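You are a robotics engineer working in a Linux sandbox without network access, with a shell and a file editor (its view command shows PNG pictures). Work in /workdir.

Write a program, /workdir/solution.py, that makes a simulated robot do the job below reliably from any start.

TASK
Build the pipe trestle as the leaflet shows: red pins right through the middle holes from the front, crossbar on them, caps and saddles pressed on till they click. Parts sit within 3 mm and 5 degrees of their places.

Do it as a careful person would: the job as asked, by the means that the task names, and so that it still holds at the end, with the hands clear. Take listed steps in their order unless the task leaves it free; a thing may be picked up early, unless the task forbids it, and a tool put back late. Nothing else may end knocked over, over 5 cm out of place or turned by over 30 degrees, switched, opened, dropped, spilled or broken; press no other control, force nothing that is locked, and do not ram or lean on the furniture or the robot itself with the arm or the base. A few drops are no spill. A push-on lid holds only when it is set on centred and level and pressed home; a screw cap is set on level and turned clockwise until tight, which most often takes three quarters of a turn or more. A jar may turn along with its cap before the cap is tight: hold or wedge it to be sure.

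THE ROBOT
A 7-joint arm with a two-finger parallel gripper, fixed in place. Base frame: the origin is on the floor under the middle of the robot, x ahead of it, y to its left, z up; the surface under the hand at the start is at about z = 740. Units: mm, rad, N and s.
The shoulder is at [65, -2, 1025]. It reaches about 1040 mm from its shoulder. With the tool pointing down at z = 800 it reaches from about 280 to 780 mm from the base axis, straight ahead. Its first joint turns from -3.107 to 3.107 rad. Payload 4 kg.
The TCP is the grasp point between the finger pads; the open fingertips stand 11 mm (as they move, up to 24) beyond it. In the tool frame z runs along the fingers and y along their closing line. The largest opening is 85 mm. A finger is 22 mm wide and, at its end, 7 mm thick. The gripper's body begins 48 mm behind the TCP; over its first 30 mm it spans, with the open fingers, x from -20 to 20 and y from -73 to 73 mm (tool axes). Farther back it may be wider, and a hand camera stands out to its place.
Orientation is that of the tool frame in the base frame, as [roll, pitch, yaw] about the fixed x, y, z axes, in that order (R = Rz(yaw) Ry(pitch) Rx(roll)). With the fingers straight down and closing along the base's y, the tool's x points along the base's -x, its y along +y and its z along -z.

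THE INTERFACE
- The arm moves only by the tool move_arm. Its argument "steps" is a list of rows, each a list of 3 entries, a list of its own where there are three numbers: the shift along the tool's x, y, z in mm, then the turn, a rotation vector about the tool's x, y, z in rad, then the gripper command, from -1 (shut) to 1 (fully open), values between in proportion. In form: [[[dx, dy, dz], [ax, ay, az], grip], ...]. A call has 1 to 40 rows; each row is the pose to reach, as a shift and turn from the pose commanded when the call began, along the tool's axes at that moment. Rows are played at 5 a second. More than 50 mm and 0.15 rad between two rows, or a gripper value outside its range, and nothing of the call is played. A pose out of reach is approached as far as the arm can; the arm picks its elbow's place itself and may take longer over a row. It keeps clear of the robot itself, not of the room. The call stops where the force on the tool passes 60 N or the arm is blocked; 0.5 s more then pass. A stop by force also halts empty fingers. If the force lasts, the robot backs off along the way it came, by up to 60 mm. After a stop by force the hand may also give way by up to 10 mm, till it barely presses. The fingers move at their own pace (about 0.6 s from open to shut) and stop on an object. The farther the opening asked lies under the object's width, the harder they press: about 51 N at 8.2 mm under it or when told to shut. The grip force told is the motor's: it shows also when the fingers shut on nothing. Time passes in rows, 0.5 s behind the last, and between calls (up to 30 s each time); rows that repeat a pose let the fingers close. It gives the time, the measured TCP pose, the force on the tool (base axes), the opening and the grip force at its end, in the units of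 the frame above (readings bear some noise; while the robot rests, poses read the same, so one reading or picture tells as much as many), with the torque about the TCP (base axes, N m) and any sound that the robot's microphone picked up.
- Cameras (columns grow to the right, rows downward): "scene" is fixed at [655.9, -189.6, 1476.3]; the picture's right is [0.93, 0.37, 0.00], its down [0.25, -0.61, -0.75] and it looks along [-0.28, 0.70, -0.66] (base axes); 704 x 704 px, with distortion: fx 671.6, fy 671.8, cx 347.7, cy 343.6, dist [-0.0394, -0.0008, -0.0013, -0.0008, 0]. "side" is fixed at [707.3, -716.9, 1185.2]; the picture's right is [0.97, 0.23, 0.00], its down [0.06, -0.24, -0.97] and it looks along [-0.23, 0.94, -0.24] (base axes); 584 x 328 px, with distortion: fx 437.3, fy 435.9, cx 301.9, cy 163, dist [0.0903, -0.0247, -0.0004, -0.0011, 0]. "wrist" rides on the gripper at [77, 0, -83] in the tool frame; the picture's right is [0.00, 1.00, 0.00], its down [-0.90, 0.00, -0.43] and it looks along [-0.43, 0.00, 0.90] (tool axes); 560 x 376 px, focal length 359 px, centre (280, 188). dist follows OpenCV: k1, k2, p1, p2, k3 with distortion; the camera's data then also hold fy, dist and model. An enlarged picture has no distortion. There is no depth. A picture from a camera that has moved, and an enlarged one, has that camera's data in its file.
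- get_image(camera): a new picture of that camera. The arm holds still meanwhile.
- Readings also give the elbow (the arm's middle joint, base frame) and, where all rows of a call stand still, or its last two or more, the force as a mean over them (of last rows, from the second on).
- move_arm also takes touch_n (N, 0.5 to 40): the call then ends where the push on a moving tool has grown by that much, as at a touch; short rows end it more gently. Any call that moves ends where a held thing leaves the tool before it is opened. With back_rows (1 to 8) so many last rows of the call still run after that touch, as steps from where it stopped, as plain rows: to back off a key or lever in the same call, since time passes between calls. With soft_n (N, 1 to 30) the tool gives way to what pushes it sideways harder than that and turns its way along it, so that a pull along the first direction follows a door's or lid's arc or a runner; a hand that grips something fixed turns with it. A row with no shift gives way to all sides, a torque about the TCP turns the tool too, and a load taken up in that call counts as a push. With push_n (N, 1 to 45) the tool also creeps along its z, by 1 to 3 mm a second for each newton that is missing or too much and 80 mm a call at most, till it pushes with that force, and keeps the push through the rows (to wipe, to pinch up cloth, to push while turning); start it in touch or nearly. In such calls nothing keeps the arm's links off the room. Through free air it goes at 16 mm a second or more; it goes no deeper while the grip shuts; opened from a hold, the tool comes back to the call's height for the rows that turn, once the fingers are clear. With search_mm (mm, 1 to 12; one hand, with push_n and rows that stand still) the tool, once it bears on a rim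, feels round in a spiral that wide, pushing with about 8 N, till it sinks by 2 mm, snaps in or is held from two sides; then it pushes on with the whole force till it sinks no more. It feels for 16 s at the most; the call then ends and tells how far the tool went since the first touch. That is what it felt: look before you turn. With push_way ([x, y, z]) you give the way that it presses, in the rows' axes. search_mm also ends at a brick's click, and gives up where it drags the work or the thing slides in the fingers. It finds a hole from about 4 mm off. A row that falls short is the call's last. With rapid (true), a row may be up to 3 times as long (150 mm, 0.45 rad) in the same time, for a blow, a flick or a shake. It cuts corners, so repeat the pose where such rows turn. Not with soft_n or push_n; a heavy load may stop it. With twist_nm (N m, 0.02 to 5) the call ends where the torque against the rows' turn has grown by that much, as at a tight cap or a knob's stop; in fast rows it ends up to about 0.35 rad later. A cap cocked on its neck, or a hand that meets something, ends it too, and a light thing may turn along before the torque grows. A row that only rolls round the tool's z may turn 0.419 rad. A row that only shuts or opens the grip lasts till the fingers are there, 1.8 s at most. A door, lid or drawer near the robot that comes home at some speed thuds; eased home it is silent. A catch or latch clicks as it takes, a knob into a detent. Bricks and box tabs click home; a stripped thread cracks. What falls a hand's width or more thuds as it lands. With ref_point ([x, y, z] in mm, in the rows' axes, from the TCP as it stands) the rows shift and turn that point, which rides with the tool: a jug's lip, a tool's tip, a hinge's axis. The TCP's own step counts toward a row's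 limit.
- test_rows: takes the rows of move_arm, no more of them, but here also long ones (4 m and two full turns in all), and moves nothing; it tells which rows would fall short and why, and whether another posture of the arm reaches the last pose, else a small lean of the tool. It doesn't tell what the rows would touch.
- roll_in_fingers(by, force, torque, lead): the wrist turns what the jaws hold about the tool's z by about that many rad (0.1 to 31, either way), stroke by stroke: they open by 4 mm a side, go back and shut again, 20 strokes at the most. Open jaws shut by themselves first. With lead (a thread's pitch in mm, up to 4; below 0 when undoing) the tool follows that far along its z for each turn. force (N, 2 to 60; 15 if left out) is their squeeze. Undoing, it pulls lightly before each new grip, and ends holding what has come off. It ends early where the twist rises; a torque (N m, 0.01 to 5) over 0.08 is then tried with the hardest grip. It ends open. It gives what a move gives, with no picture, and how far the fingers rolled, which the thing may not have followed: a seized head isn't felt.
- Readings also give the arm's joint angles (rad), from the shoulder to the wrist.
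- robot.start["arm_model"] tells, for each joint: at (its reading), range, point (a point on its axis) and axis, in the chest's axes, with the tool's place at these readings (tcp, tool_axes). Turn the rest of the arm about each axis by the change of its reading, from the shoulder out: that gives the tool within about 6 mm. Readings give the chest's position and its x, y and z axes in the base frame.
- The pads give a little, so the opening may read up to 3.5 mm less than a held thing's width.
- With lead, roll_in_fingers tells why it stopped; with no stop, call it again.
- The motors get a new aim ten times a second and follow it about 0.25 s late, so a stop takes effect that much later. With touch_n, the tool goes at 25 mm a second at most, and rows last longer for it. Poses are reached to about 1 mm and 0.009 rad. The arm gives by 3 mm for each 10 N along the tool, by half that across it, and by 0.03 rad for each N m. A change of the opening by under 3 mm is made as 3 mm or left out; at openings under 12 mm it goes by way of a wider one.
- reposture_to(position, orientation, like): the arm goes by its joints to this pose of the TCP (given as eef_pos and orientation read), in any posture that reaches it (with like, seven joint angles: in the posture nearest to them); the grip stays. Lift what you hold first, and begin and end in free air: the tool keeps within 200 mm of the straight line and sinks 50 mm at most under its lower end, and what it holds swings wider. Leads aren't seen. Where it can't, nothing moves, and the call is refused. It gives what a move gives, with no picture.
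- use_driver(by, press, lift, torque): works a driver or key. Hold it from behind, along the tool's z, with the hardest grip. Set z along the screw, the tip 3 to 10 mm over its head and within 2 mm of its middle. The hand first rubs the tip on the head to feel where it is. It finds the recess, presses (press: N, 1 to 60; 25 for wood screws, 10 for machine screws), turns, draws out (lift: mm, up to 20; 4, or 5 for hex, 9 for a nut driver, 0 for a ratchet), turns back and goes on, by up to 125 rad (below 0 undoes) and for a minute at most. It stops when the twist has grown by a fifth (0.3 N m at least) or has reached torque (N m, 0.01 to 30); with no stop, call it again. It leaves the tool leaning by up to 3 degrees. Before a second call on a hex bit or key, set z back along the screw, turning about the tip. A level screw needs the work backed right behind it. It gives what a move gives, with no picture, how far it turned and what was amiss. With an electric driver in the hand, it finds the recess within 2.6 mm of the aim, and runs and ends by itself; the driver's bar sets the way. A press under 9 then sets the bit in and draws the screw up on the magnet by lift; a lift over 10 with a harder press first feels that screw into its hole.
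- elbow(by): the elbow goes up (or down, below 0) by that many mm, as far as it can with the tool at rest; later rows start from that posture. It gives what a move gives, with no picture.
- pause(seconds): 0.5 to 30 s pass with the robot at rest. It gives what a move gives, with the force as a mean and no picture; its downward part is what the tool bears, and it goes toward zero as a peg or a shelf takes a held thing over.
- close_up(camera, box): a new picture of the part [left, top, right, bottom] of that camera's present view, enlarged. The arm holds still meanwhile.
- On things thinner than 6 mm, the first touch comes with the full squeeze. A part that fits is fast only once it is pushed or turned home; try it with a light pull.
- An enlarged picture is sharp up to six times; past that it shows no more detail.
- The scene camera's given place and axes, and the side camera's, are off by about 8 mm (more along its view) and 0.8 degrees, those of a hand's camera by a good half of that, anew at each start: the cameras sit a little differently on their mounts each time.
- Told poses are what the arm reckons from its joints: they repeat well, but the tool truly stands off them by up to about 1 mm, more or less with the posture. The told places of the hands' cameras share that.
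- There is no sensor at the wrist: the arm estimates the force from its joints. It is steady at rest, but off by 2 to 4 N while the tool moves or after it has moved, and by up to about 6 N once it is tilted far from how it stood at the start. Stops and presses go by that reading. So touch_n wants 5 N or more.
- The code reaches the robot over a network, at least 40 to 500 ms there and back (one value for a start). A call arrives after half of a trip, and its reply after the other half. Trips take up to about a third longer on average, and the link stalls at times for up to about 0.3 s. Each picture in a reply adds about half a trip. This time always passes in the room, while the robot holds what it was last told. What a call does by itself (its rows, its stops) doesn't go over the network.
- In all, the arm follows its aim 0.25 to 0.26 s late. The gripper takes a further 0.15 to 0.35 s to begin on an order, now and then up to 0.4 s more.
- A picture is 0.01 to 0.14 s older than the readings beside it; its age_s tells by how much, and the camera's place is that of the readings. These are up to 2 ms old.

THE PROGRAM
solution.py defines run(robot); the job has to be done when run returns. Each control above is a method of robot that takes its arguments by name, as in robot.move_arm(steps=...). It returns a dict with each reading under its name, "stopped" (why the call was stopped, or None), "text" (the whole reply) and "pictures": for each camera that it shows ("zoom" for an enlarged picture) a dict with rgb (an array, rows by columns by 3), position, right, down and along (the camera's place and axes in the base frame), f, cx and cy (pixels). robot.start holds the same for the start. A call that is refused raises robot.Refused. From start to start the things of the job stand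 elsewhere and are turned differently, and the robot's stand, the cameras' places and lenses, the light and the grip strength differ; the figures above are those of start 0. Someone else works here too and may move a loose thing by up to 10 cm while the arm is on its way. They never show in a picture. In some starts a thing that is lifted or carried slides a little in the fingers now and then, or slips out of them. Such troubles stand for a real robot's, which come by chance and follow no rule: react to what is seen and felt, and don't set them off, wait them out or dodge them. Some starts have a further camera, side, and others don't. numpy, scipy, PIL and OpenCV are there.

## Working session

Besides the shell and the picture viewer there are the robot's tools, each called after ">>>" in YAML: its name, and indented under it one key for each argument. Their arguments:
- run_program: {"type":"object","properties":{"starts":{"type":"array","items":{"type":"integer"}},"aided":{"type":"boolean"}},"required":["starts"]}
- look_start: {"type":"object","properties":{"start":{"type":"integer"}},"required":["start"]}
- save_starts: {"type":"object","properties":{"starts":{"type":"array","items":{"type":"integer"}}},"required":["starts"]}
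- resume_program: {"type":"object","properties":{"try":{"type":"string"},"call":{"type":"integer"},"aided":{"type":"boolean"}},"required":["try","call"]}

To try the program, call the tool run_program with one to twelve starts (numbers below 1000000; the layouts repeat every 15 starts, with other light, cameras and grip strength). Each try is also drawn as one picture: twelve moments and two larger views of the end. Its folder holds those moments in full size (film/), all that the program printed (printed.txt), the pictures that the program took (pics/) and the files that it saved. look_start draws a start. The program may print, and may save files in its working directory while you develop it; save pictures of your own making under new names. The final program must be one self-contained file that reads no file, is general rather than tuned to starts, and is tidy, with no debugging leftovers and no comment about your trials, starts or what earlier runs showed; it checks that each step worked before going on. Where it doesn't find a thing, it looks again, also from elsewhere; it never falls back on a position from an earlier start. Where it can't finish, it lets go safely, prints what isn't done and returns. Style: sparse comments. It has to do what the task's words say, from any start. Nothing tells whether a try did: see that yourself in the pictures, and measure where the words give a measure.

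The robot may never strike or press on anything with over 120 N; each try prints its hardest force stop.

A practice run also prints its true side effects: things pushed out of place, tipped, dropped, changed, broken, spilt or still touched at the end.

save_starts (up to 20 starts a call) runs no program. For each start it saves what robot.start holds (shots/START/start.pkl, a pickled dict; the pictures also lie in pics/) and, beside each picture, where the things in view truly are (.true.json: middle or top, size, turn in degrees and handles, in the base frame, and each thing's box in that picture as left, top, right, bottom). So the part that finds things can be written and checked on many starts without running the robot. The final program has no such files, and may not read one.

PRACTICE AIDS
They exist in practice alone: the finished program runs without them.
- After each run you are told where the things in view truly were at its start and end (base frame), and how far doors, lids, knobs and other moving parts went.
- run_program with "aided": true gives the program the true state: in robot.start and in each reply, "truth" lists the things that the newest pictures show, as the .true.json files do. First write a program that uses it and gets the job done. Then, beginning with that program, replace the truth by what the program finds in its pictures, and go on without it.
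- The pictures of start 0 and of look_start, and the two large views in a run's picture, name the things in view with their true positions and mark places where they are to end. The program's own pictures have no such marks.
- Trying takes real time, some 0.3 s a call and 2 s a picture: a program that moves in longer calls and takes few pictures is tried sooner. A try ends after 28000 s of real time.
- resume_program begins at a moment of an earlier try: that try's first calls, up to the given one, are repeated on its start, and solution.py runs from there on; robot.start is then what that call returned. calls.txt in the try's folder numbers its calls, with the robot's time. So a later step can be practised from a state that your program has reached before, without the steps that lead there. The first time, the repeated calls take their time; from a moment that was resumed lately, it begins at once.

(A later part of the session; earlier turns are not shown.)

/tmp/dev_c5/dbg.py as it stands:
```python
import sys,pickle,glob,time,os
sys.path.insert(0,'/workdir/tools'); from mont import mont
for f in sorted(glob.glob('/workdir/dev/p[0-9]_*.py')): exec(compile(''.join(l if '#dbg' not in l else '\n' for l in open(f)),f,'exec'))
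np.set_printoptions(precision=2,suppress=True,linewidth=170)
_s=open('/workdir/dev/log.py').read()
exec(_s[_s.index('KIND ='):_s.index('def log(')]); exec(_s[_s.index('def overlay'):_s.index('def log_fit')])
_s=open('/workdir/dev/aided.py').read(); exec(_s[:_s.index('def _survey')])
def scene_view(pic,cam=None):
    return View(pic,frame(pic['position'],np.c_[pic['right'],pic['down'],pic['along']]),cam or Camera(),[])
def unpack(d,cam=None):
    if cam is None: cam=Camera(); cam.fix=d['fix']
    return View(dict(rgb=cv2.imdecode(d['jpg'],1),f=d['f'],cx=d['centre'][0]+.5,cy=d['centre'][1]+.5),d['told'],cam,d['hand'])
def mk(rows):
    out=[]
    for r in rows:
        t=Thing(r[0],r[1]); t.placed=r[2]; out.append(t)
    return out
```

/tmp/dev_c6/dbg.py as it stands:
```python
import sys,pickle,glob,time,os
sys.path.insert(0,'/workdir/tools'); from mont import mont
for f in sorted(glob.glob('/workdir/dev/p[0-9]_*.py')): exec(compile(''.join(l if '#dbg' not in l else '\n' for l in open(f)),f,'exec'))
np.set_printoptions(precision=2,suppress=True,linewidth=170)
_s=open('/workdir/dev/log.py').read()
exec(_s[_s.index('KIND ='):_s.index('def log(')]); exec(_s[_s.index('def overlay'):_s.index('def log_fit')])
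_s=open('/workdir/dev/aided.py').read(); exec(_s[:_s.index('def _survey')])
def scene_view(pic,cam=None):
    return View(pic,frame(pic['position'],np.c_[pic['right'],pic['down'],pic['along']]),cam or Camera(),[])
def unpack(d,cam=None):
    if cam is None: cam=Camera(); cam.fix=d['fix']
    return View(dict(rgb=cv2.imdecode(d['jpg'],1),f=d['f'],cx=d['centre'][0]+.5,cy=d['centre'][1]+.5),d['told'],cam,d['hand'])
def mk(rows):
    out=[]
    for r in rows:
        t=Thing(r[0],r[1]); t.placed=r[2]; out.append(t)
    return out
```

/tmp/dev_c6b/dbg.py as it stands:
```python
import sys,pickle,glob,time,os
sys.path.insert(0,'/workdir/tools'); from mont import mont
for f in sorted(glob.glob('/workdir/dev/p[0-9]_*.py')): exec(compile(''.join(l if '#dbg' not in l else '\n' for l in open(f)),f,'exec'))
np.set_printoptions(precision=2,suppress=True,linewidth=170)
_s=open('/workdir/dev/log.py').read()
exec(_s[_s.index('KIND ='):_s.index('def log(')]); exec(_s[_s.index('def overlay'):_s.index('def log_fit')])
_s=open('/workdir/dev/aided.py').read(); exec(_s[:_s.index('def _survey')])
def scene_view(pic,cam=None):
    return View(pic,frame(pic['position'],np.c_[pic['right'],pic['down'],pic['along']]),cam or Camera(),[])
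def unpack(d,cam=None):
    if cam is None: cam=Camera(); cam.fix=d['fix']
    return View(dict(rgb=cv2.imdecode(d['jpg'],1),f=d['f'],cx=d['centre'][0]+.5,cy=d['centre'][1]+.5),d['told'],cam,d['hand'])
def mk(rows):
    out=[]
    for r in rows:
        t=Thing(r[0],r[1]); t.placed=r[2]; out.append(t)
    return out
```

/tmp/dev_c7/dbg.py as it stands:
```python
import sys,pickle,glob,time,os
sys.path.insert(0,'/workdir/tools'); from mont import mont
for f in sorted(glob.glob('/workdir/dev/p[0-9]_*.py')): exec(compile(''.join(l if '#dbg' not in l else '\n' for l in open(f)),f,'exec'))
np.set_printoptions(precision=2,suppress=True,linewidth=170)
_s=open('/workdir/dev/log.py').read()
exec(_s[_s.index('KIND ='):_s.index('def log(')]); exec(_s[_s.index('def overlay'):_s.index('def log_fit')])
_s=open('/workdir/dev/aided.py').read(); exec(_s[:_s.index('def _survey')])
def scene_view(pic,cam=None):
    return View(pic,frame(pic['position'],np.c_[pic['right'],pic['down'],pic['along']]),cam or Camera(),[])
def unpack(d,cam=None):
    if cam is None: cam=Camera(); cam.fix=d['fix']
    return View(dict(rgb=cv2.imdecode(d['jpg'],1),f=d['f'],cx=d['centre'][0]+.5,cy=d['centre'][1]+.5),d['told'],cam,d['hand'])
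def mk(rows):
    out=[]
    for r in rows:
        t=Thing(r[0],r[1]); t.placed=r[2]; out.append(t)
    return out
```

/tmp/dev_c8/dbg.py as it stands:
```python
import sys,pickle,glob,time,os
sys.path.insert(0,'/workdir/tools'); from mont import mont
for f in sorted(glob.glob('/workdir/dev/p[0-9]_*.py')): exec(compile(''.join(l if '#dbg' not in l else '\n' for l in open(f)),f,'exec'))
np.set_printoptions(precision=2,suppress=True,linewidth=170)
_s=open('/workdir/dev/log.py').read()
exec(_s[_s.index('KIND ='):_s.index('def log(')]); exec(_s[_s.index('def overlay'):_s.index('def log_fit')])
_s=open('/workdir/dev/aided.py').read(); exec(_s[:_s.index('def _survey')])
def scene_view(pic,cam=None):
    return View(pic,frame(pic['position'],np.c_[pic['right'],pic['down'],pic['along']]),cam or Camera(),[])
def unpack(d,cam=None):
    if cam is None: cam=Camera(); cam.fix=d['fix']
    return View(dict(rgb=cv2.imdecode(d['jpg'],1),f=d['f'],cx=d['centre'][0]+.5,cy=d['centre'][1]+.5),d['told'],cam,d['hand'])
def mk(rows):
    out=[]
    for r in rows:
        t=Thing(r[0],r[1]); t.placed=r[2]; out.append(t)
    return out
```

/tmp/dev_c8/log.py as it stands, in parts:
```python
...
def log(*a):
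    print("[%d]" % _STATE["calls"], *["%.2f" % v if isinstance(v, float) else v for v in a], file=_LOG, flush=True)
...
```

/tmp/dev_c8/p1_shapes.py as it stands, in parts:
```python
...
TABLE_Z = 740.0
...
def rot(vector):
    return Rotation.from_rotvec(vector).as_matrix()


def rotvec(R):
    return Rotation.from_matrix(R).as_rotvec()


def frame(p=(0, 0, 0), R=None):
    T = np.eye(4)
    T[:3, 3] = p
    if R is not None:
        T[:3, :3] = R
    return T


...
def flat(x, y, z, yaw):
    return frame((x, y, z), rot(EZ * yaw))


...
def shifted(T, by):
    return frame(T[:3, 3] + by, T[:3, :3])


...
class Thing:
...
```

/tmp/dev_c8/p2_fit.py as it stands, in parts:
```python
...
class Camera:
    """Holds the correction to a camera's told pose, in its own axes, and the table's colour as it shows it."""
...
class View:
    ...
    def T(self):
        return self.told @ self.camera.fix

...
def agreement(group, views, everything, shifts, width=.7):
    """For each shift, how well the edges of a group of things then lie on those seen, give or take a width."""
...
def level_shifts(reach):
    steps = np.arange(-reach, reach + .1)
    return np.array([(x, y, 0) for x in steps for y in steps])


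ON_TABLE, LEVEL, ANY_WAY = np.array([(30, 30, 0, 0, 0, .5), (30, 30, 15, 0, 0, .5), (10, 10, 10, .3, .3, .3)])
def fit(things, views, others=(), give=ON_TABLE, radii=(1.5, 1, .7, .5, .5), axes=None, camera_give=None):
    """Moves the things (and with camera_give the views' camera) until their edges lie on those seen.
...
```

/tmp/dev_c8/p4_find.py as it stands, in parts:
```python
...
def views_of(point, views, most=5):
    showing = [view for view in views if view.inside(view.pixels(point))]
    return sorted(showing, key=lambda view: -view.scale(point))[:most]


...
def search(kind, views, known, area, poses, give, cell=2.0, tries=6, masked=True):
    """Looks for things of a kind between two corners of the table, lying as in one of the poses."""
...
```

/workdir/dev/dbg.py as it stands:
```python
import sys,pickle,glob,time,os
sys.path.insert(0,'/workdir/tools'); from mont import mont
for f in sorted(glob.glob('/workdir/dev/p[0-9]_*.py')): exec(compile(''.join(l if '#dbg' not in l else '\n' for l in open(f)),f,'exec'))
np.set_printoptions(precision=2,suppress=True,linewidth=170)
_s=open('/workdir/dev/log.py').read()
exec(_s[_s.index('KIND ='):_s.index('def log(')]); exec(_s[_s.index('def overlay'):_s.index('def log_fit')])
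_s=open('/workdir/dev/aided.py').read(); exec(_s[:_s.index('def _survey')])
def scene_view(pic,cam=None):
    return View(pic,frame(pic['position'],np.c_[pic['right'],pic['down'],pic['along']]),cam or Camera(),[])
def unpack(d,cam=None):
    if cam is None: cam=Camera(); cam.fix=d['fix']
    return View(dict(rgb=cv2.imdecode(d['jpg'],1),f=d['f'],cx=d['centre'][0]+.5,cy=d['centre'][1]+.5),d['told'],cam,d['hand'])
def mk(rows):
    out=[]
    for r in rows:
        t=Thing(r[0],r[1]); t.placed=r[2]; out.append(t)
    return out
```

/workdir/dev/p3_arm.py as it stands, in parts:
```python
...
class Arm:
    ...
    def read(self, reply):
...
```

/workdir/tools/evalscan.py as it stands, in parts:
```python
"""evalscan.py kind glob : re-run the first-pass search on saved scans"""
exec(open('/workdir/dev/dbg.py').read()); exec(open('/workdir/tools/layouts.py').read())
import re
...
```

```bash
cd /workdir && cat > /tmp/t24.py <<'E'
exec(open('/workdir/dev/dbg.py').read())
import re
def rough(foot,views,cam):
    shifts=2*level_shifts(20)
    seen=np.concatenate([shifts[agreement([foot],[v],[],shifts,2.0).argmax(),:2] for v in views])
    A=np.vstack([np.c_[np.eye(2),-v.T[:2,:2]] for v in views]); w=np.ones(len(seen))
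    for _ in range(4):
        x=np.linalg.lstsq(A*w[:,None],seen*w,rcond=None)[0]; w=1/np.hypot(1,(A@x-seen)/3)
    foot.T=shifted(foot.T,(*x[:2],0)); cam.fix=cam.fix@frame((.6*x[2],.6*x[3],0),rot(np.array([-x[3],x[2],0])*.4/350))
    return x,np.abs(A@x-seen).max()
for lg in sorted(glob.glob('/workdir/runs/02[2-5]*/log.txt')):
    txt=open(lg).read(); d=pickle.load(open(lg.replace('log.txt','scan1.pkl'),'rb'))
    m=re.search(r'fit#1 foot \((\S+) (\S+) \S+\) yaw (\S+)',txt); n=[int(x) for x in re.findall(r'\] views (\d+)',txt)[:2]]
    old=re.search(r'mount \d+ (\[.*?\] \[.*?\]) foot.* sc (\S+)',txt)
    cam=Camera(); V=[unpack(dict(v,fix=None),cam) for v in d['views']]; close=V[n[0]:n[0]+n[1]]
    foot=Thing('foot',flat(0,0,TABLE_Z,np.radians(float(m[3])))); foot.T[:2,3]=float(m[1]),float(m[2])
    t0=time.time(); x,res=rough(foot,close,cam); t1=time.time()-t0
    fit([foot],close+views_of(foot.middle,V[:n[0]],3),[],ON_TABLE,(8,6,4,2.5,1.5,1,1),camera_give=np.array([5,5,7,.012,.012,.012]))
    print(lg[14:-8],x.round(0),'%.1f'%res,'new',cam.fix[:3,3].round(1),(rotvec(cam.fix[:3,:3])*100).round(1),'%.2f'%foot.score,'| old',old[1],old[2],'%.1fs'%t1)
E
python3 /tmp/t24.py
```

```text
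022_start110 [ 5.  4.  0. -7.] 1.6 new [ 0.2 -3.2  4.2] [ 0.7 -0.3  1. ] 0.94 | old [ 0.21 -3.24  4.18] [ 0.74 -0.33  0.95] 0.94 0.3s
022_start113 [-1.  3. -3.  0.] 0.9 new [-1.8  1.3  0.4] [ 0.4 -0.5  0.2] 0.95 | old [-1.78  1.32  0.42] [ 0.41 -0.48  0.17] 0.95 0.3s
022_start114 [ 1. -5.  3.  1.] 1.9 new [ 1.5 -2.2 -5.6] [-0.9  0.4 -0. ] 0.93 | old [ 1.46 -2.24 -5.59] [-0.91  0.38 -0.03] 0.93 0.3s
022_start115 [ 2.  2. -1. -4.] 1.3 new [-0.8 -4.1 -7.2] [-0.4 -0.1 -0.2] 0.92 | old [-0.79 -4.08 -7.24] [-0.4  -0.1  -0.18] 0.92 0.3s
022_start116 [ 1.  2. -3. -1.] 1.4 new [-2.9  0.3  0.9] [ 0.5  0.1 -0.3] 0.84 | old [-2.89  0.29  0.93] [ 0.47  0.13 -0.28] 0.84 0.3s
022_start117 [-2. -1. -1.  5.] 1.5 new [-0.4  5.   0.6] [ 0.3 -0.1 -0.1] 0.92 | old [-0.38  4.97  0.64] [ 0.3  -0.13 -0.1 ] 0.92 0.3s
022_start118 [-2. -1. -0.  4.] 0.9 new [0.4 0.9 3.4] [-0.5 -0.3  0.2] 0.93 | old [0.43 0.94 3.39] [-0.49 -0.29  0.22] 0.93 0.3s
022_start119 [ 4.  0.  2. -4.] 1.8 new [ 1.7 -4.8  5.2] [-0.1  0.  -0.1] 0.94 | old [ 1.67 -4.8   5.18] [-0.12  0.   -0.05] 0.94 0.3s
022_start170 [ 5. -3.  4. -1.] 1.0 new [ 0.4 -2.   1.2] [-0.4  1.1  0.3] 0.94 | old [ 0.44 -2.01  1.22] [-0.37  1.08  0.3 ] 0.94 0.3s
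023_start113 [-1.  3. -3.  0.] 0.9 new [-1.2  1.6  0.3] [ 0.5 -0.6  0.1] 0.94 | old [-1.23  1.59  0.32] [ 0.49 -0.63  0.11] 0.94 0.3s
023_start117 [-2. -2. -1.  5.] 1.2 new [-1.2  4.9  0.9] [ 0.2  0.  -0. ] 0.91 | old [-1.17  4.88  0.92] [ 0.25  0.02 -0.02] 0.91 0.3s
023_start120 [ 1. -3.  4.  3.] 0.9 new [ 4.1 -0.2  3.6] [-0.5 -0.  -1.1] 0.93 | old [ 4.1  -0.19  3.6 ] [-0.47  0.   -1.06] 0.92 0.3s
023_start121 [-2.  2. -3.  3.] 1.0 new [-3.1  5.8 -7.9] [ 0.6 -0.1 -0.1] 0.90 | old [-3.15  5.76 -7.91] [ 0.62 -0.06 -0.12] 0.90 0.3s
023_start122 [-5. -1. -3.  4.] 1.0 new [-4.1  3.1  0.1] [-0.3  0.3 -0.8] 0.93 | old [-4.11  3.08  0.08] [-0.25  0.28 -0.8 ] 0.93 0.3s
023_start123 [-0.  0. -2.  0.] 1.3 new [-1.9  0.3 -1.3] [0.  0.1 0. ] 0.95 | old [-1.85  0.33 -1.29] [0.04 0.13 0.  ] 0.95 0.3s
023_start124 [ 20. -14.   2.  -6.] 1.4 new [ 1.8 -1.9 -5.7] [ 0.9  0.3 -0.5] 0.92 | old [ 1.91 -1.83 -5.7 ] [ 0.84  0.22 -0.53] 0.55 0.3s
023_start126 [ 3. -1.  4. -3.] 1.7 new [ 2.5 -5.9 -8.3] [-1.1  0.5  0.7] 0.95 | old [ 2.52 -5.88 -8.31] [-1.05  0.54  0.7 ] 0.95 0.3s
024_start127 [ 1. -3.  4.  0.] 1.4 new [ 1.6 -0.4 -4.2] [-0.3  0.5  1.1] 0.95 | old [ 1.56 -0.4  -4.2 ] [-0.3   0.54  1.15] 0.95 0.3s
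024_start128 [ 3.  0.  2. -2.] 1.4 new [-0.1 -1.1 -4.9] [0.2 0.3 0.3] 0.93 | old [ 0.09 -1.18 -4.95] [0.17 0.25 0.25] 0.94 0.3s
024_start129 [-1. -2. -1.  2.] 1.2 new [-2.3  1.  -1.3] [-0.3  0.4 -0.7] 0.92 | old [-2.35  1.   -1.31] [-0.34  0.38 -0.69] 0.93 0.3s
024_start130 [-2. -1. -0.  4.] 1.1 new [-0.2  5.   0.1] [ 0.4  0.1 -0.3] 0.91 | old [-0.17  4.97  0.14] [ 0.42  0.06 -0.26] 0.91 0.3s
024_start131 [-6. -1. -1.  5.] 1.9 new [-0.4  2.9 -1.2] [-0.6 -0.1  0.5] 0.92 | old [-0.43  2.9  -1.2 ] [-0.62 -0.06  0.48] 0.92 0.3s
024_start132 [-1.  1. -1.  1.] 0.9 new [-0.5  0.6  1.8] [ 0.1 -0.1  0.4] 0.91 | old [-0.52  0.65  1.84] [ 0.05 -0.1   0.36] 0.91 0.3s
024_start133 [ 2. -1.  1. -0.] 0.9 new [ 0.3  0.4 -1. ] [0.2 0.2 0.2] 0.91 | old [ 0.36  0.42 -1.01] [0.24 0.17 0.16] 0.91 0.3s
024_start134 [ 3. -5.  5. -3.] 1.1 new [ 4.7 -1.6 -2.7] [ 0.3 -0.   0.8] 0.92 | old [ 4.69 -1.62 -2.7 ] [ 0.26 -0.03  0.83] 0.92 0.3s
024_start135 [ 0. -1.  1.  1.] 1.7 new [-1.5  0.7 -7.4] [-0.1  0.7  0.5] 0.91 | old [-1.49  0.67 -7.42] [-0.1   0.73  0.52] 0.91 0.3s
024_start136 [ 3.  2.  0. -4.] 0.9 new [-1.9 -0.8 -1.7] [ 0.5  0.7 -0.2] 0.90 | old [-1.91 -0.76 -1.72] [ 0.53  0.65 -0.17] 0.90 0.3s
024_start137 [ 5.  6.  0. -8.] 3.5 new [-0.9 -2.7  8.8] [1.2 0.4 0.5] 0.93 | old [-0.91 -2.67  8.83] [1.18 0.36 0.49] 0.93 0.3s
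024_start138 [-2.  0. -1.  3.] 4.5 new [-1.7 -0.1  8.9] [-0.6  0.1  0.1] 0.91 | old [-1.64 -0.09  8.84] [-0.59  0.1   0.11] 0.91 0.3s
025_start300 [ 1. -4.  3.  2.] 1.4 new [ 1.8 -1.8 -1. ] [-0.9  0.3  0.3] 0.91 | old [ 1.84 -1.84 -0.99] [-0.94  0.25  0.28] 0.91 0.3s
025_start301 [-2.  2. -3. -1.] 0.8 new [-4.1 -2.  -3.5] [-0.4  0.2  0.5] 0.93 | old [-4.08 -2.01 -3.51] [-0.44  0.2   0.45] 0.93 0.3s
025_start302 [  7.   7.  -1. -12.] 1.4 new [-1.2 -7.2 -9.8] [0.5 0.2 0.5] 0.93 | old [-1.2  -7.18 -9.8 ] [0.48 0.17 0.54] 0.93 0.3s
025_start303 [-2.  1. -1.  2.] 2.0 new [-0.6  4.3 -4.9] [ 0.5 -0.1  0.6] 0.96 | old [-0.6   4.34 -4.86] [ 0.51 -0.12  0.64] 0.96 0.3s
025_start304 [ 1.  1.  1. -1.] 1.0 new [ 0.7 -2.8  2.8] [-0.2  0.   0.7] 0.89 | old [ 0.69 -2.76  2.78] [-0.23  0.05  0.68] 0.89 0.3s
025_start305 [-4.  2. -5.  0.] 1.3 new [-2.9 -0.9 -6.1] [-0.5 -0.9  0.4] 0.96 | old [-2.89 -0.95 -6.11] [-0.49 -0.87  0.36] 0.95 0.3s
025_start306 [ 7.  3.  2. -6.] 1.6 new [ 1.6 -2.9  1.9] [ 0.6 -0.1  1. ] 0.92 | old [ 1.6  -2.93  1.87] [ 0.56 -0.05  0.96] 0.92 0.3s
025_start307 [ 14.   4.   1. -12.] 1.7 new [ 0.4 -7.8  0.7] [ 0.8  0.1 -0.3] 0.94 | old [-23.82  -5.26   4.65] [-0.83  6.2   0.53] 0.50 0.3s
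```

```bash
cd /workdir && cat dev/p6_scout.py && cat /tmp/t24.py
```

```text
# ---------------------------------------------------------------- knowing the table

THREE_SIDES, FOUR_SIDES = (2.1, 0, -2.1), (-2.3, -.8, .8, 2.3)


class Scout:
    """Moves the hand about, looks with its camera and keeps track of what stands where."""

    def __init__(self, robot):
        self.robot, self.arm, self.camera = robot, Arm(robot), Camera()
        self.things, self.foot = [], None
        self.floor, self.walls = [(frame(), span(4000, 4000, (0, TABLE_Z)))], []
        self.bare = np.zeros(len(GRID), bool)
        picture = robot.start["pictures"]["wrist"]
        self.f, self.centre = picture["f"], np.array([picture["cx"], picture["cy"]])
        self.size = np.array(picture["rgb"].shape[1::-1])

    def others(self, thing):
        return [t for t in self.things if t is not thing]

    def obstacles(self, without=None):
        return self.walls + [s for t in self.others(without) if t is not self.arm.held for s in t.solids()]

    def loose(self, kind=None):
        return [t for t in self.things if t.kind in KIT and kind in (None, t.kind) and not t.placed]

    def built(self):
        return [self.foot] + [t for t in self.things if t.placed]

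    def missing(self):
        lack = {name: kind.count - sum(t.kind == name for t in self.things) for name, kind in KIT.items()}
        return {name: count for name, count in lack.items() if count > 0}

    def gap(self, T):
        return clearance([T], self.arm.solids(), self.floor + self.obstacles())[0]

    def way_to(self, T):
        return route(self.arm.aim, self.arm.joints[6], T, self.arm.solids(), self.floor + self.obstacles())

    def parked(self, swing=0.0):
        """A pose high up and drawn in, at about the hand's bearing."""
        bearing, *_, spin = wound(self.arm.aim, self.arm.joints[6])
        return from_polar((min(bearing, 1.1) + swing, 420, TABLE_Z + 360, 0, 0, np.clip(spin, -2.4, 2.4)))

    def keep_low(self, T):
        """Carries the held part just over the table, as near to T as it gets with nothing in the way."""
        arm, fixed, table = self.arm, self.floor + self.obstacles(), cv2.convexHull(np.float32(GRID[self.bare, :2]))
        a, b = wound(arm.aim, arm.joints[6]), wound(T, posture(T)[3])
        low = a.copy()
        low[2] += max(0, TABLE_Z + 55 - carry(arm.held.T, arm.held.shape.corners)[:, 2].min())
        rise, ways = arc(a, low), []
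        if not a[2] < low[2] < b[2] - 40 or clearance(rise, arm.solids(), fixed).min() < min(self.gap(arm.aim) - 1.5, 10):
            return
        for wide in (0, 70, -70, 140, -140):
            across = arc(low, np.r_[b[0], b[1] + wide, low[2], b[3:]])
            gaps = np.min([clearance(frame(EZ * z) @ across, arm.solids(), fixed) for z in (0, 40, 80, 120)], axis=0)
            inland = np.array([cv2.pointPolygonTest(table, P[:2, 3].tolist(), True) for P in across])
            count = np.r_[(gaps > 18) & reachable(across) & (inland >= min(inland[0], 90)), False].argmin()
            ways += [across[:k + 1] for k in range(2, count)]
        if ways:
            arm.play(rise + min(ways, key=lambda way: np.hypot(*(way[-1] - T)[:2, 3]) + 3 * len(way)))

    def go(self, T):
        arm = self.arm
        arm.raise_elbow()
        if arm.held:
            self.keep_low(T)
        if abs(arm.joints[2]) > 1.5 or arm.joints[5] < 0:
            arm.play(self.way_to(self.parked()), 3)
            if arm.T[2, 3] > TABLE_Z + 300:
                arm.untwist()
        if not arm.play(self.way_to(T), 3):
            raise Trouble("the arm was stopped on its way")
        if not np.allclose(arm.aim, T):
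            arm.reach(T)

    def snap(self, spots=None, margin=10):
        """A picture from the hand, enlarged around the spots if any are given."""
        told, box = self.arm.T @ MOUNT, None
        if spots is not None:
            Y = carry(inverse(told @ self.camera.fix), spots)
            depth = np.maximum(Y[:, 2:], 20)
            uv = np.clip(self.f * Y[:, :2] / depth + self.centre, 0, self.size)
            part = max(((np.ptp(uv, axis=0) + 2 * margin * self.f / depth.min()) / self.size).max(), .25)
            if part < .85:
                low = np.clip((uv.min(0) + uv.max(0) - self.size * part) / 2, 0, self.size * (1 - part))
                box = [int(v) for v in (*low, *(low + self.size * part))]
        if box:
            picture = self.robot.close_up(camera="wrist", box=box)["pictures"]["zoom"]
        else:
            picture = self.robot.get_image(camera="wrist")["pictures"]["wrist"]
        return View(picture, told, self.camera, [(self.arm.T, box) for box in hand_boxes(self.arm.width)[:6]])

    def look(self, thing, spots, R, margin=10):
        """A close picture of spots on a thing, from the handiest pose, turned as R if that shows them all."""
        middle, carried, others = spots.mean(0), self.arm.solids(), self.obstacles(thing)
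        inward = unit(np.cross(middle - SHOULDER, EZ))
        options = itertools.product((0, 1.5, -1.5, 3), (0, .15, .3, .5), (0, 25, 50), (0, 30, -30, 65, -65),
                                    (55, 75, 100, 130, 170, 210, 260, 330))
        options = sorted(options, key=lambda o: 100 * abs(o[0]) + 400 * o[1] + o[2] / 4 + abs(o[3]) + o[4])
        turned = {o[:2]: frame(middle, rot(inward * o[1]) @ rot(EZ * o[0]) @ R) for o in options[::-1]}
        poses = np.array([turned[o[:2]] @ frame(np.negative(o[2:])) for o in options])
        best, shown = None, 0
        for T in poses[reachable(poses)]:
            Y = carry(inverse(T @ MOUNT), spots)
            seen = ((np.abs(Y[:, :2]) + margin) * self.f < Y[:, 2:] * self.size / 2).all(1)
            if seen.sum() > shown:
                seen &= ~hidden(carry(inverse(T), spots), MOUNT[:3, 3], carried[:6] + carried[len(hand(0)):], 2)
            if seen.sum() > shown:
                seen &= ~hidden(spots, carry(T, MOUNT[:3, 3]), others, -1)
            if seen.sum() > shown and self.gap(T) > 15:
                best, shown = T, seen.sum()
                if seen.all():
                    break
        if best is None:
            raise Trouble(f"there is no place to look at the {thing.kind} from")
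        self.go(best)
        return self.snap(spots, margin)

    def refit(self, thing, views, give=ON_TABLE, **options):
        fit([thing], views, self.others(thing), give, **options)
        log_fit(self, thing, views)  #dbg
        return thing.score

    def pictures_from(self, choices, spots=None):
        """A picture from the first safe pose of each choice."""
        views = []
        if not self.arm.held:
            self.arm.opening = 85.0
        for poses in choices:
            safe = (T for T in poses if T[2, 3] > TABLE_Z + 225 and reachable(T) and self.gap(T) > 35)
            for T in itertools.islice(safe, 3):
                with contextlib.suppress(NoWay):
                    self.go(T)
                    views.append(self.snap(spots, 25))
                    break
        log_views(views)  #dbg
        return views

    def views_round(self, point, spins, distances, spots=None):
        bearing = polar(frame(point))[0]
        choices = [[frame(point, from_polar((bearing, 0, 0, aside, -lean, spin))[:3, :3])
                    @ frame(unit(np.array([.33, 0, -1])) * (distance + farther) - MOUNT[:3, 3])
                    for aside in (0, .2, .4, -.2) for lean in (0, .15, .3, .45, .6, .75) for farther in (0, 60, 130)]
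                   for spin, distance in zip(spins, itertools.cycle(distances))]
        return self.pictures_from(choices, spots)

    def sweep(self, bearings, spin=0.0):
        """Pictures from high up, along a near and a far arc over the table."""
        middle = polar(self.foot.T)[0]
        return self.pictures_from(
            [from_polar((middle + bearing * less - 360 * aside / radius, radius * nearer, TABLE_Z + 360, aside, -lean, spin))
             for less in (1, .8, .6) for aside in (0, .15, .3) for nearer in (1, .85)]
            for radius, lean, order in ((470, .3, 1), (600, .55, -1)) for bearing in bearings[::order])

    def first_sight(self):
        """Finds the foot and the walls roughly, with the scene camera."""
        self.arm.leave_mast()
        for swing in (0, -.4, -.4):
            self.go(self.parked(swing))
            picture = self.robot.get_image(camera="scene")["pictures"]["scene"]
            told = frame(picture["position"], np.c_[picture["right"], picture["down"], picture["along"]])
            scene = View(picture, told, Camera(), [])
            found = search("foot", [scene], [], TABLE_AREA, as_laid_out("foot"), LEVEL, 3.0, 4)
            if found and (found[0].score > SURE or swing):
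                self.foot, scene.camera.table = found[0], table_colour([scene], found[0])
                self.things, self.walls = [self.foot], walls(bare_table([scene]))
                return scene
        raise Trouble("the foot is not to be seen")

    def find_foot(self, views):
        """Finds the foot anew; what has been built on it goes along."""
        for some in (views, *([view] for view in views_of(self.foot.middle, views))):
            found = search("foot", some, self.loose(), around(self.foot.middle, 160), as_laid_out("foot"), LEVEL, 3.0, 4)
            if found:
                break
        else:
            raise Trouble("the foot is not to be seen")
        before, T = self.foot.T, found[0].T
        self.foot.T = flat(*T[:2, 3], TABLE_Z, yaw_of(T))
        self.refit(self.foot, views, radii=(4, 2.5, 1.5, 1, .7))
        change = self.foot.T @ inverse(before)
        for thing in self.things:
            if thing.placed:
                thing.T = change @ thing.T
        return change

    def calibrate(self, things, views, radii):
        """Finds how the camera sits on the hand, together with the places of the things."""
        fit(things, views, [t for t in self.things if t not in things], ON_TABLE, radii,
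            camera_give=np.array([5, 5, 7, .012, .012, .012]))
        log("mount", len(views), self.camera.fix[:3, 3], rotvec(self.camera.fix[:3, :3]) * 100, show(self.foot))  #dbg

    def find_leaflet(self, scene, views):
        """The leaflet stands in the way and shows pictures of the parts, so it has to be known."""
        found = [t for t in self.things if t.kind == "leaflet"]
        found = found or search("leaflet", [scene, *views], [self.foot], TABLE_AREA, as_laid_out("leaflet"), ON_TABLE, 5.0, 1)
        fit(found, views, [self.foot], ON_TABLE, (14, 10, 6, 4, 2.5, 1.5, 1))
        self.things = [self.foot, *found]

    def survey(self):
        scene = self.first_sight()
        views = self.sweep((.72, .36, 0, -.36, -.72))
        scene.told = self.find_foot(views) @ scene.told
        self.camera.table = table_colour(views, self.foot)
        self.bare = bare_table(views)
        self.walls = walls(self.bare | bare_table([scene]))
        self.find_leaflet(scene, views)
        close = self.views_round(self.foot.middle, np.linspace(-2.4, 2.4, 7), (300, 400))
        self.calibrate([self.foot], close + views_of(self.foot.middle, views, 3), (14, 10, 6, 4, 2.5, 1.5, 1, 1))
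        views += close
        self.find_leaflet(scene, views)
        self.scan(views, TABLE_AREA)
        if self.missing():
            views += self.sweep((1, .55, .18, -.18, -.55, -1), .6)
            self.scan(views, TABLE_AREA)
        self.calibrate([self.foot, *self.loose("post"), *self.loose("crossbar")], views, (1.5, 1, 1, .7))
        self.bare |= bare_table(views)
        for part in self.loose():
            if part.kind == "pin":
                self.floor.append((flat(*part.middle[:2], TABLE_Z, yaw_of(part.T)), span(90, 120, (0, PIN_REST))))
            else:
                self.bare |= hidden(GRID, part.middle + 3000 * EZ, part.solids(), 15)
        log_things(self, views)  #dbg

    def study(self, kind, point, rough=None):
        """Makes sure of a part and of the way it lies with enlarged pictures from three sides."""
        radius = SHAPES[kind].radius
        spots = carry(rough, SHAPES[kind].corners) if rough is not None else point + corners(span(radius, radius, 28))
        views = self.views_round(point, THREE_SIDES, (300 + radius,), spots)
        found = [settle(kind, rough, views, self.things, ANY_WAY)] if rough is not None else []
        if kind in SMALL:
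            found += search_at(kind, views, self.things, point)
        elif found[0].score < .8:
            found += search(kind, views, self.things, around(point, 40), as_leaning(kind), ANY_WAY, tries=12)
        found = distinct([t for t in found if t.score > .55 and shows_colour(t, views, self.things)], self.things)
        log_study(self, kind, point, found, views)  #dbg
        self.things += found[:1]

    def scan(self, views, area):
        """Checks the loose parts against the views and searches the area for those that are missing."""
        for part in self.loose():
            near = views_of(part.middle, views)
            if len(near) > 1 and self.refit(part, near, radii=(3, 2, 1, .7, .5)) < LIKELY:
                self.things.remove(part)
        known = GRID[self.bare, :2]
        area = np.maximum(area[0], known.min(0)), np.minimum(area[1], known.max(0))
        doubtful = {}
        for kind, count in self.missing().items():
            doubtful[kind] = search(kind, views, self.things, area, as_laid_out(kind), ON_TABLE)
            self.things += [t for t in doubtful[kind][:count] if t.score > CERTAIN and t.evidence > 20 and t.T[2, 2] > .99]
        for kind, count in self.missing().items():
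            found = distinct(doubtful[kind], self.things)
            for poses in (as_fallen,) if kind in SMALL else (as_fallen, as_leaning):
                if sum(t.score > SURE for t in found) < count:
                    found += search(kind, views, self.things, area, poses(kind), ANY_WAY, tries=14)
                    found = distinct(found, self.things)
            leads = [(t.score, t.body, t.T) for t in found]
            if kind in SMALL:
                leads += [(merit + .2, point, None) for merit, point in blotches(kind, views, self.things, area, count + 1)]
            studied = []
            for _, point, rough in sorted(leads, key=lambda lead: -lead[0])[:count + 3]:
                if kind in self.missing() and all(np.hypot(*(point - other)[:2]) > 12 for other in studied):
                    self.study(kind, point, rough)
                    studied.append(point)

    def search_trestle(self, place):
        """Looks for a part that has landed in its place or on top of the trestle."""
        kind, shape, goal, depth = place.kind, SHAPES[place.kind], place.goal, KIT[place.kind].depth
        views = self.views_round(carry(goal, shape.middle), THREE_SIDES, (330,), carry(goal, shape.corners))
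        found = [Thing(kind, shifted(goal, -place.way * short) @ turn(axis, 5 / shape.radius))
                 for short in np.arange(0, depth + 5, 5) for axis in (0 * EZ, EX, -EX, EY, -EY)]
        for part in found:
            fit([part], views, self.things, ANY_WAY, (4, 2.5, 1.5, 1, .7, .5))
        part = max(found, key=lambda t: t.evidence)
        short, aside, askew = place.misfit(part)
        log("in place?", show(part), "short", short, "aside", aside, "askew", askew); log_study(self, kind, goal[:3, 3], [part], views)  #dbg
        if part.score > SURE and short > -3 and shows_colour(part, views, self.things):
            self.things.append(part)
            if short < depth - 3 and aside < 4 and askew < .15:
                place.part, part.placed = part, True
        elif kind in SMALL:
            middle = self.foot.middle + 120 * EZ
            views = self.views_round(middle, THREE_SIDES, (350,))
            poses = as_fallen(kind, {round(top_spots(t)[:, 2].max() - TABLE_Z) for t in self.built()})
            poses += [shape.resting(np.eye(3), floor=goal[2, 3] - TABLE_Z + 4)]
            for lead in search(kind, views, self.things, around(middle, 130), poses, ANY_WAY, tries=14, masked=False)[:2]:
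                if kind in self.missing():
                    self.study(kind, lead.body, lead.T)

    def find_again(self, thing, place):
        """Looks for a thing round where it last was, then on the trestle, then farther afield."""
        point, views = np.r_[thing.middle[:2], TABLE_Z], []
        self.things = self.others(thing)
        for reach, distance in ((170, 330), (320, 480)):
            views += self.views_round(point, FOUR_SIDES, (distance,))
            self.scan(views, around(point, reach))
            if reach < 200 and place.kind in self.missing():
                self.search_trestle(place)
            log_things(self, views)  #dbg
            if not self.missing():
                return
        self.scan(views + self.sweep((.9, .45, 0, -.45, -.9)), TABLE_AREA)
exec(open('/workdir/dev/dbg.py').read())
import re
def rough(foot,views,cam):
    shifts=2*level_shifts(20)
    seen=np.concatenate([shifts[agreement([foot],[v],[],shifts,2.0).argmax(),:2] for v in views])
    A=np.vstack([np.c_[np.eye(2),-v.T[:2,:2]] for v in views]); w=np.ones(len(seen))
    for _ in range(4):
        x=np.linalg.lstsq(A*w[:,None],seen*w,rcond=None)[0]; w=1/np.hypot(1,(A@x-seen)/3)
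    foot.T=shifted(foot.T,(*x[:2],0)); cam.fix=cam.fix@frame((.6*x[2],.6*x[3],0),rot(np.array([-x[3],x[2],0])*.4/350))
    return x,np.abs(A@x-seen).max()
for lg in sorted(glob.glob('/workdir/runs/02[2-5]*/log.txt')):
    txt=open(lg).read(); d=pickle.load(open(lg.replace('log.txt','scan1.pkl'),'rb'))
    m=re.search(r'fit#1 foot \((\S+) (\S+) \S+\) yaw (\S+)',txt); n=[int(x) for x in re.findall(r'\] views (\d+)',txt)[:2]]
    old=re.search(r'mount \d+ (\[.*?\] \[.*?\]) foot.* sc (\S+)',txt)
    cam=Camera(); V=[unpack(dict(v,fix=None),cam) for v in d['views']]; close=V[n[0]:n[0]+n[1]]
    foot=Thing('foot',flat(0,0,TABLE_Z,np.radians(float(m[3])))); foot.T[:2,3]=float(m[1]),float(m[2])
    t0=time.time(); x,res=rough(foot,close,cam); t1=time.time()-t0
    fit([foot],close+views_of(foot.middle,V[:n[0]],3),[],ON_TABLE,(8,6,4,2.5,1.5,1,1),camera_give=np.array([5,5,7,.012,.012,.012]))
    print(lg[14:-8],x.round(0),'%.1f'%res,'new',cam.fix[:3,3].round(1),(rotvec(cam.fix[:3,:3])*100).round(1),'%.2f'%foot.score,'| old',old[1],old[2],'%.1fs'%t1)
```

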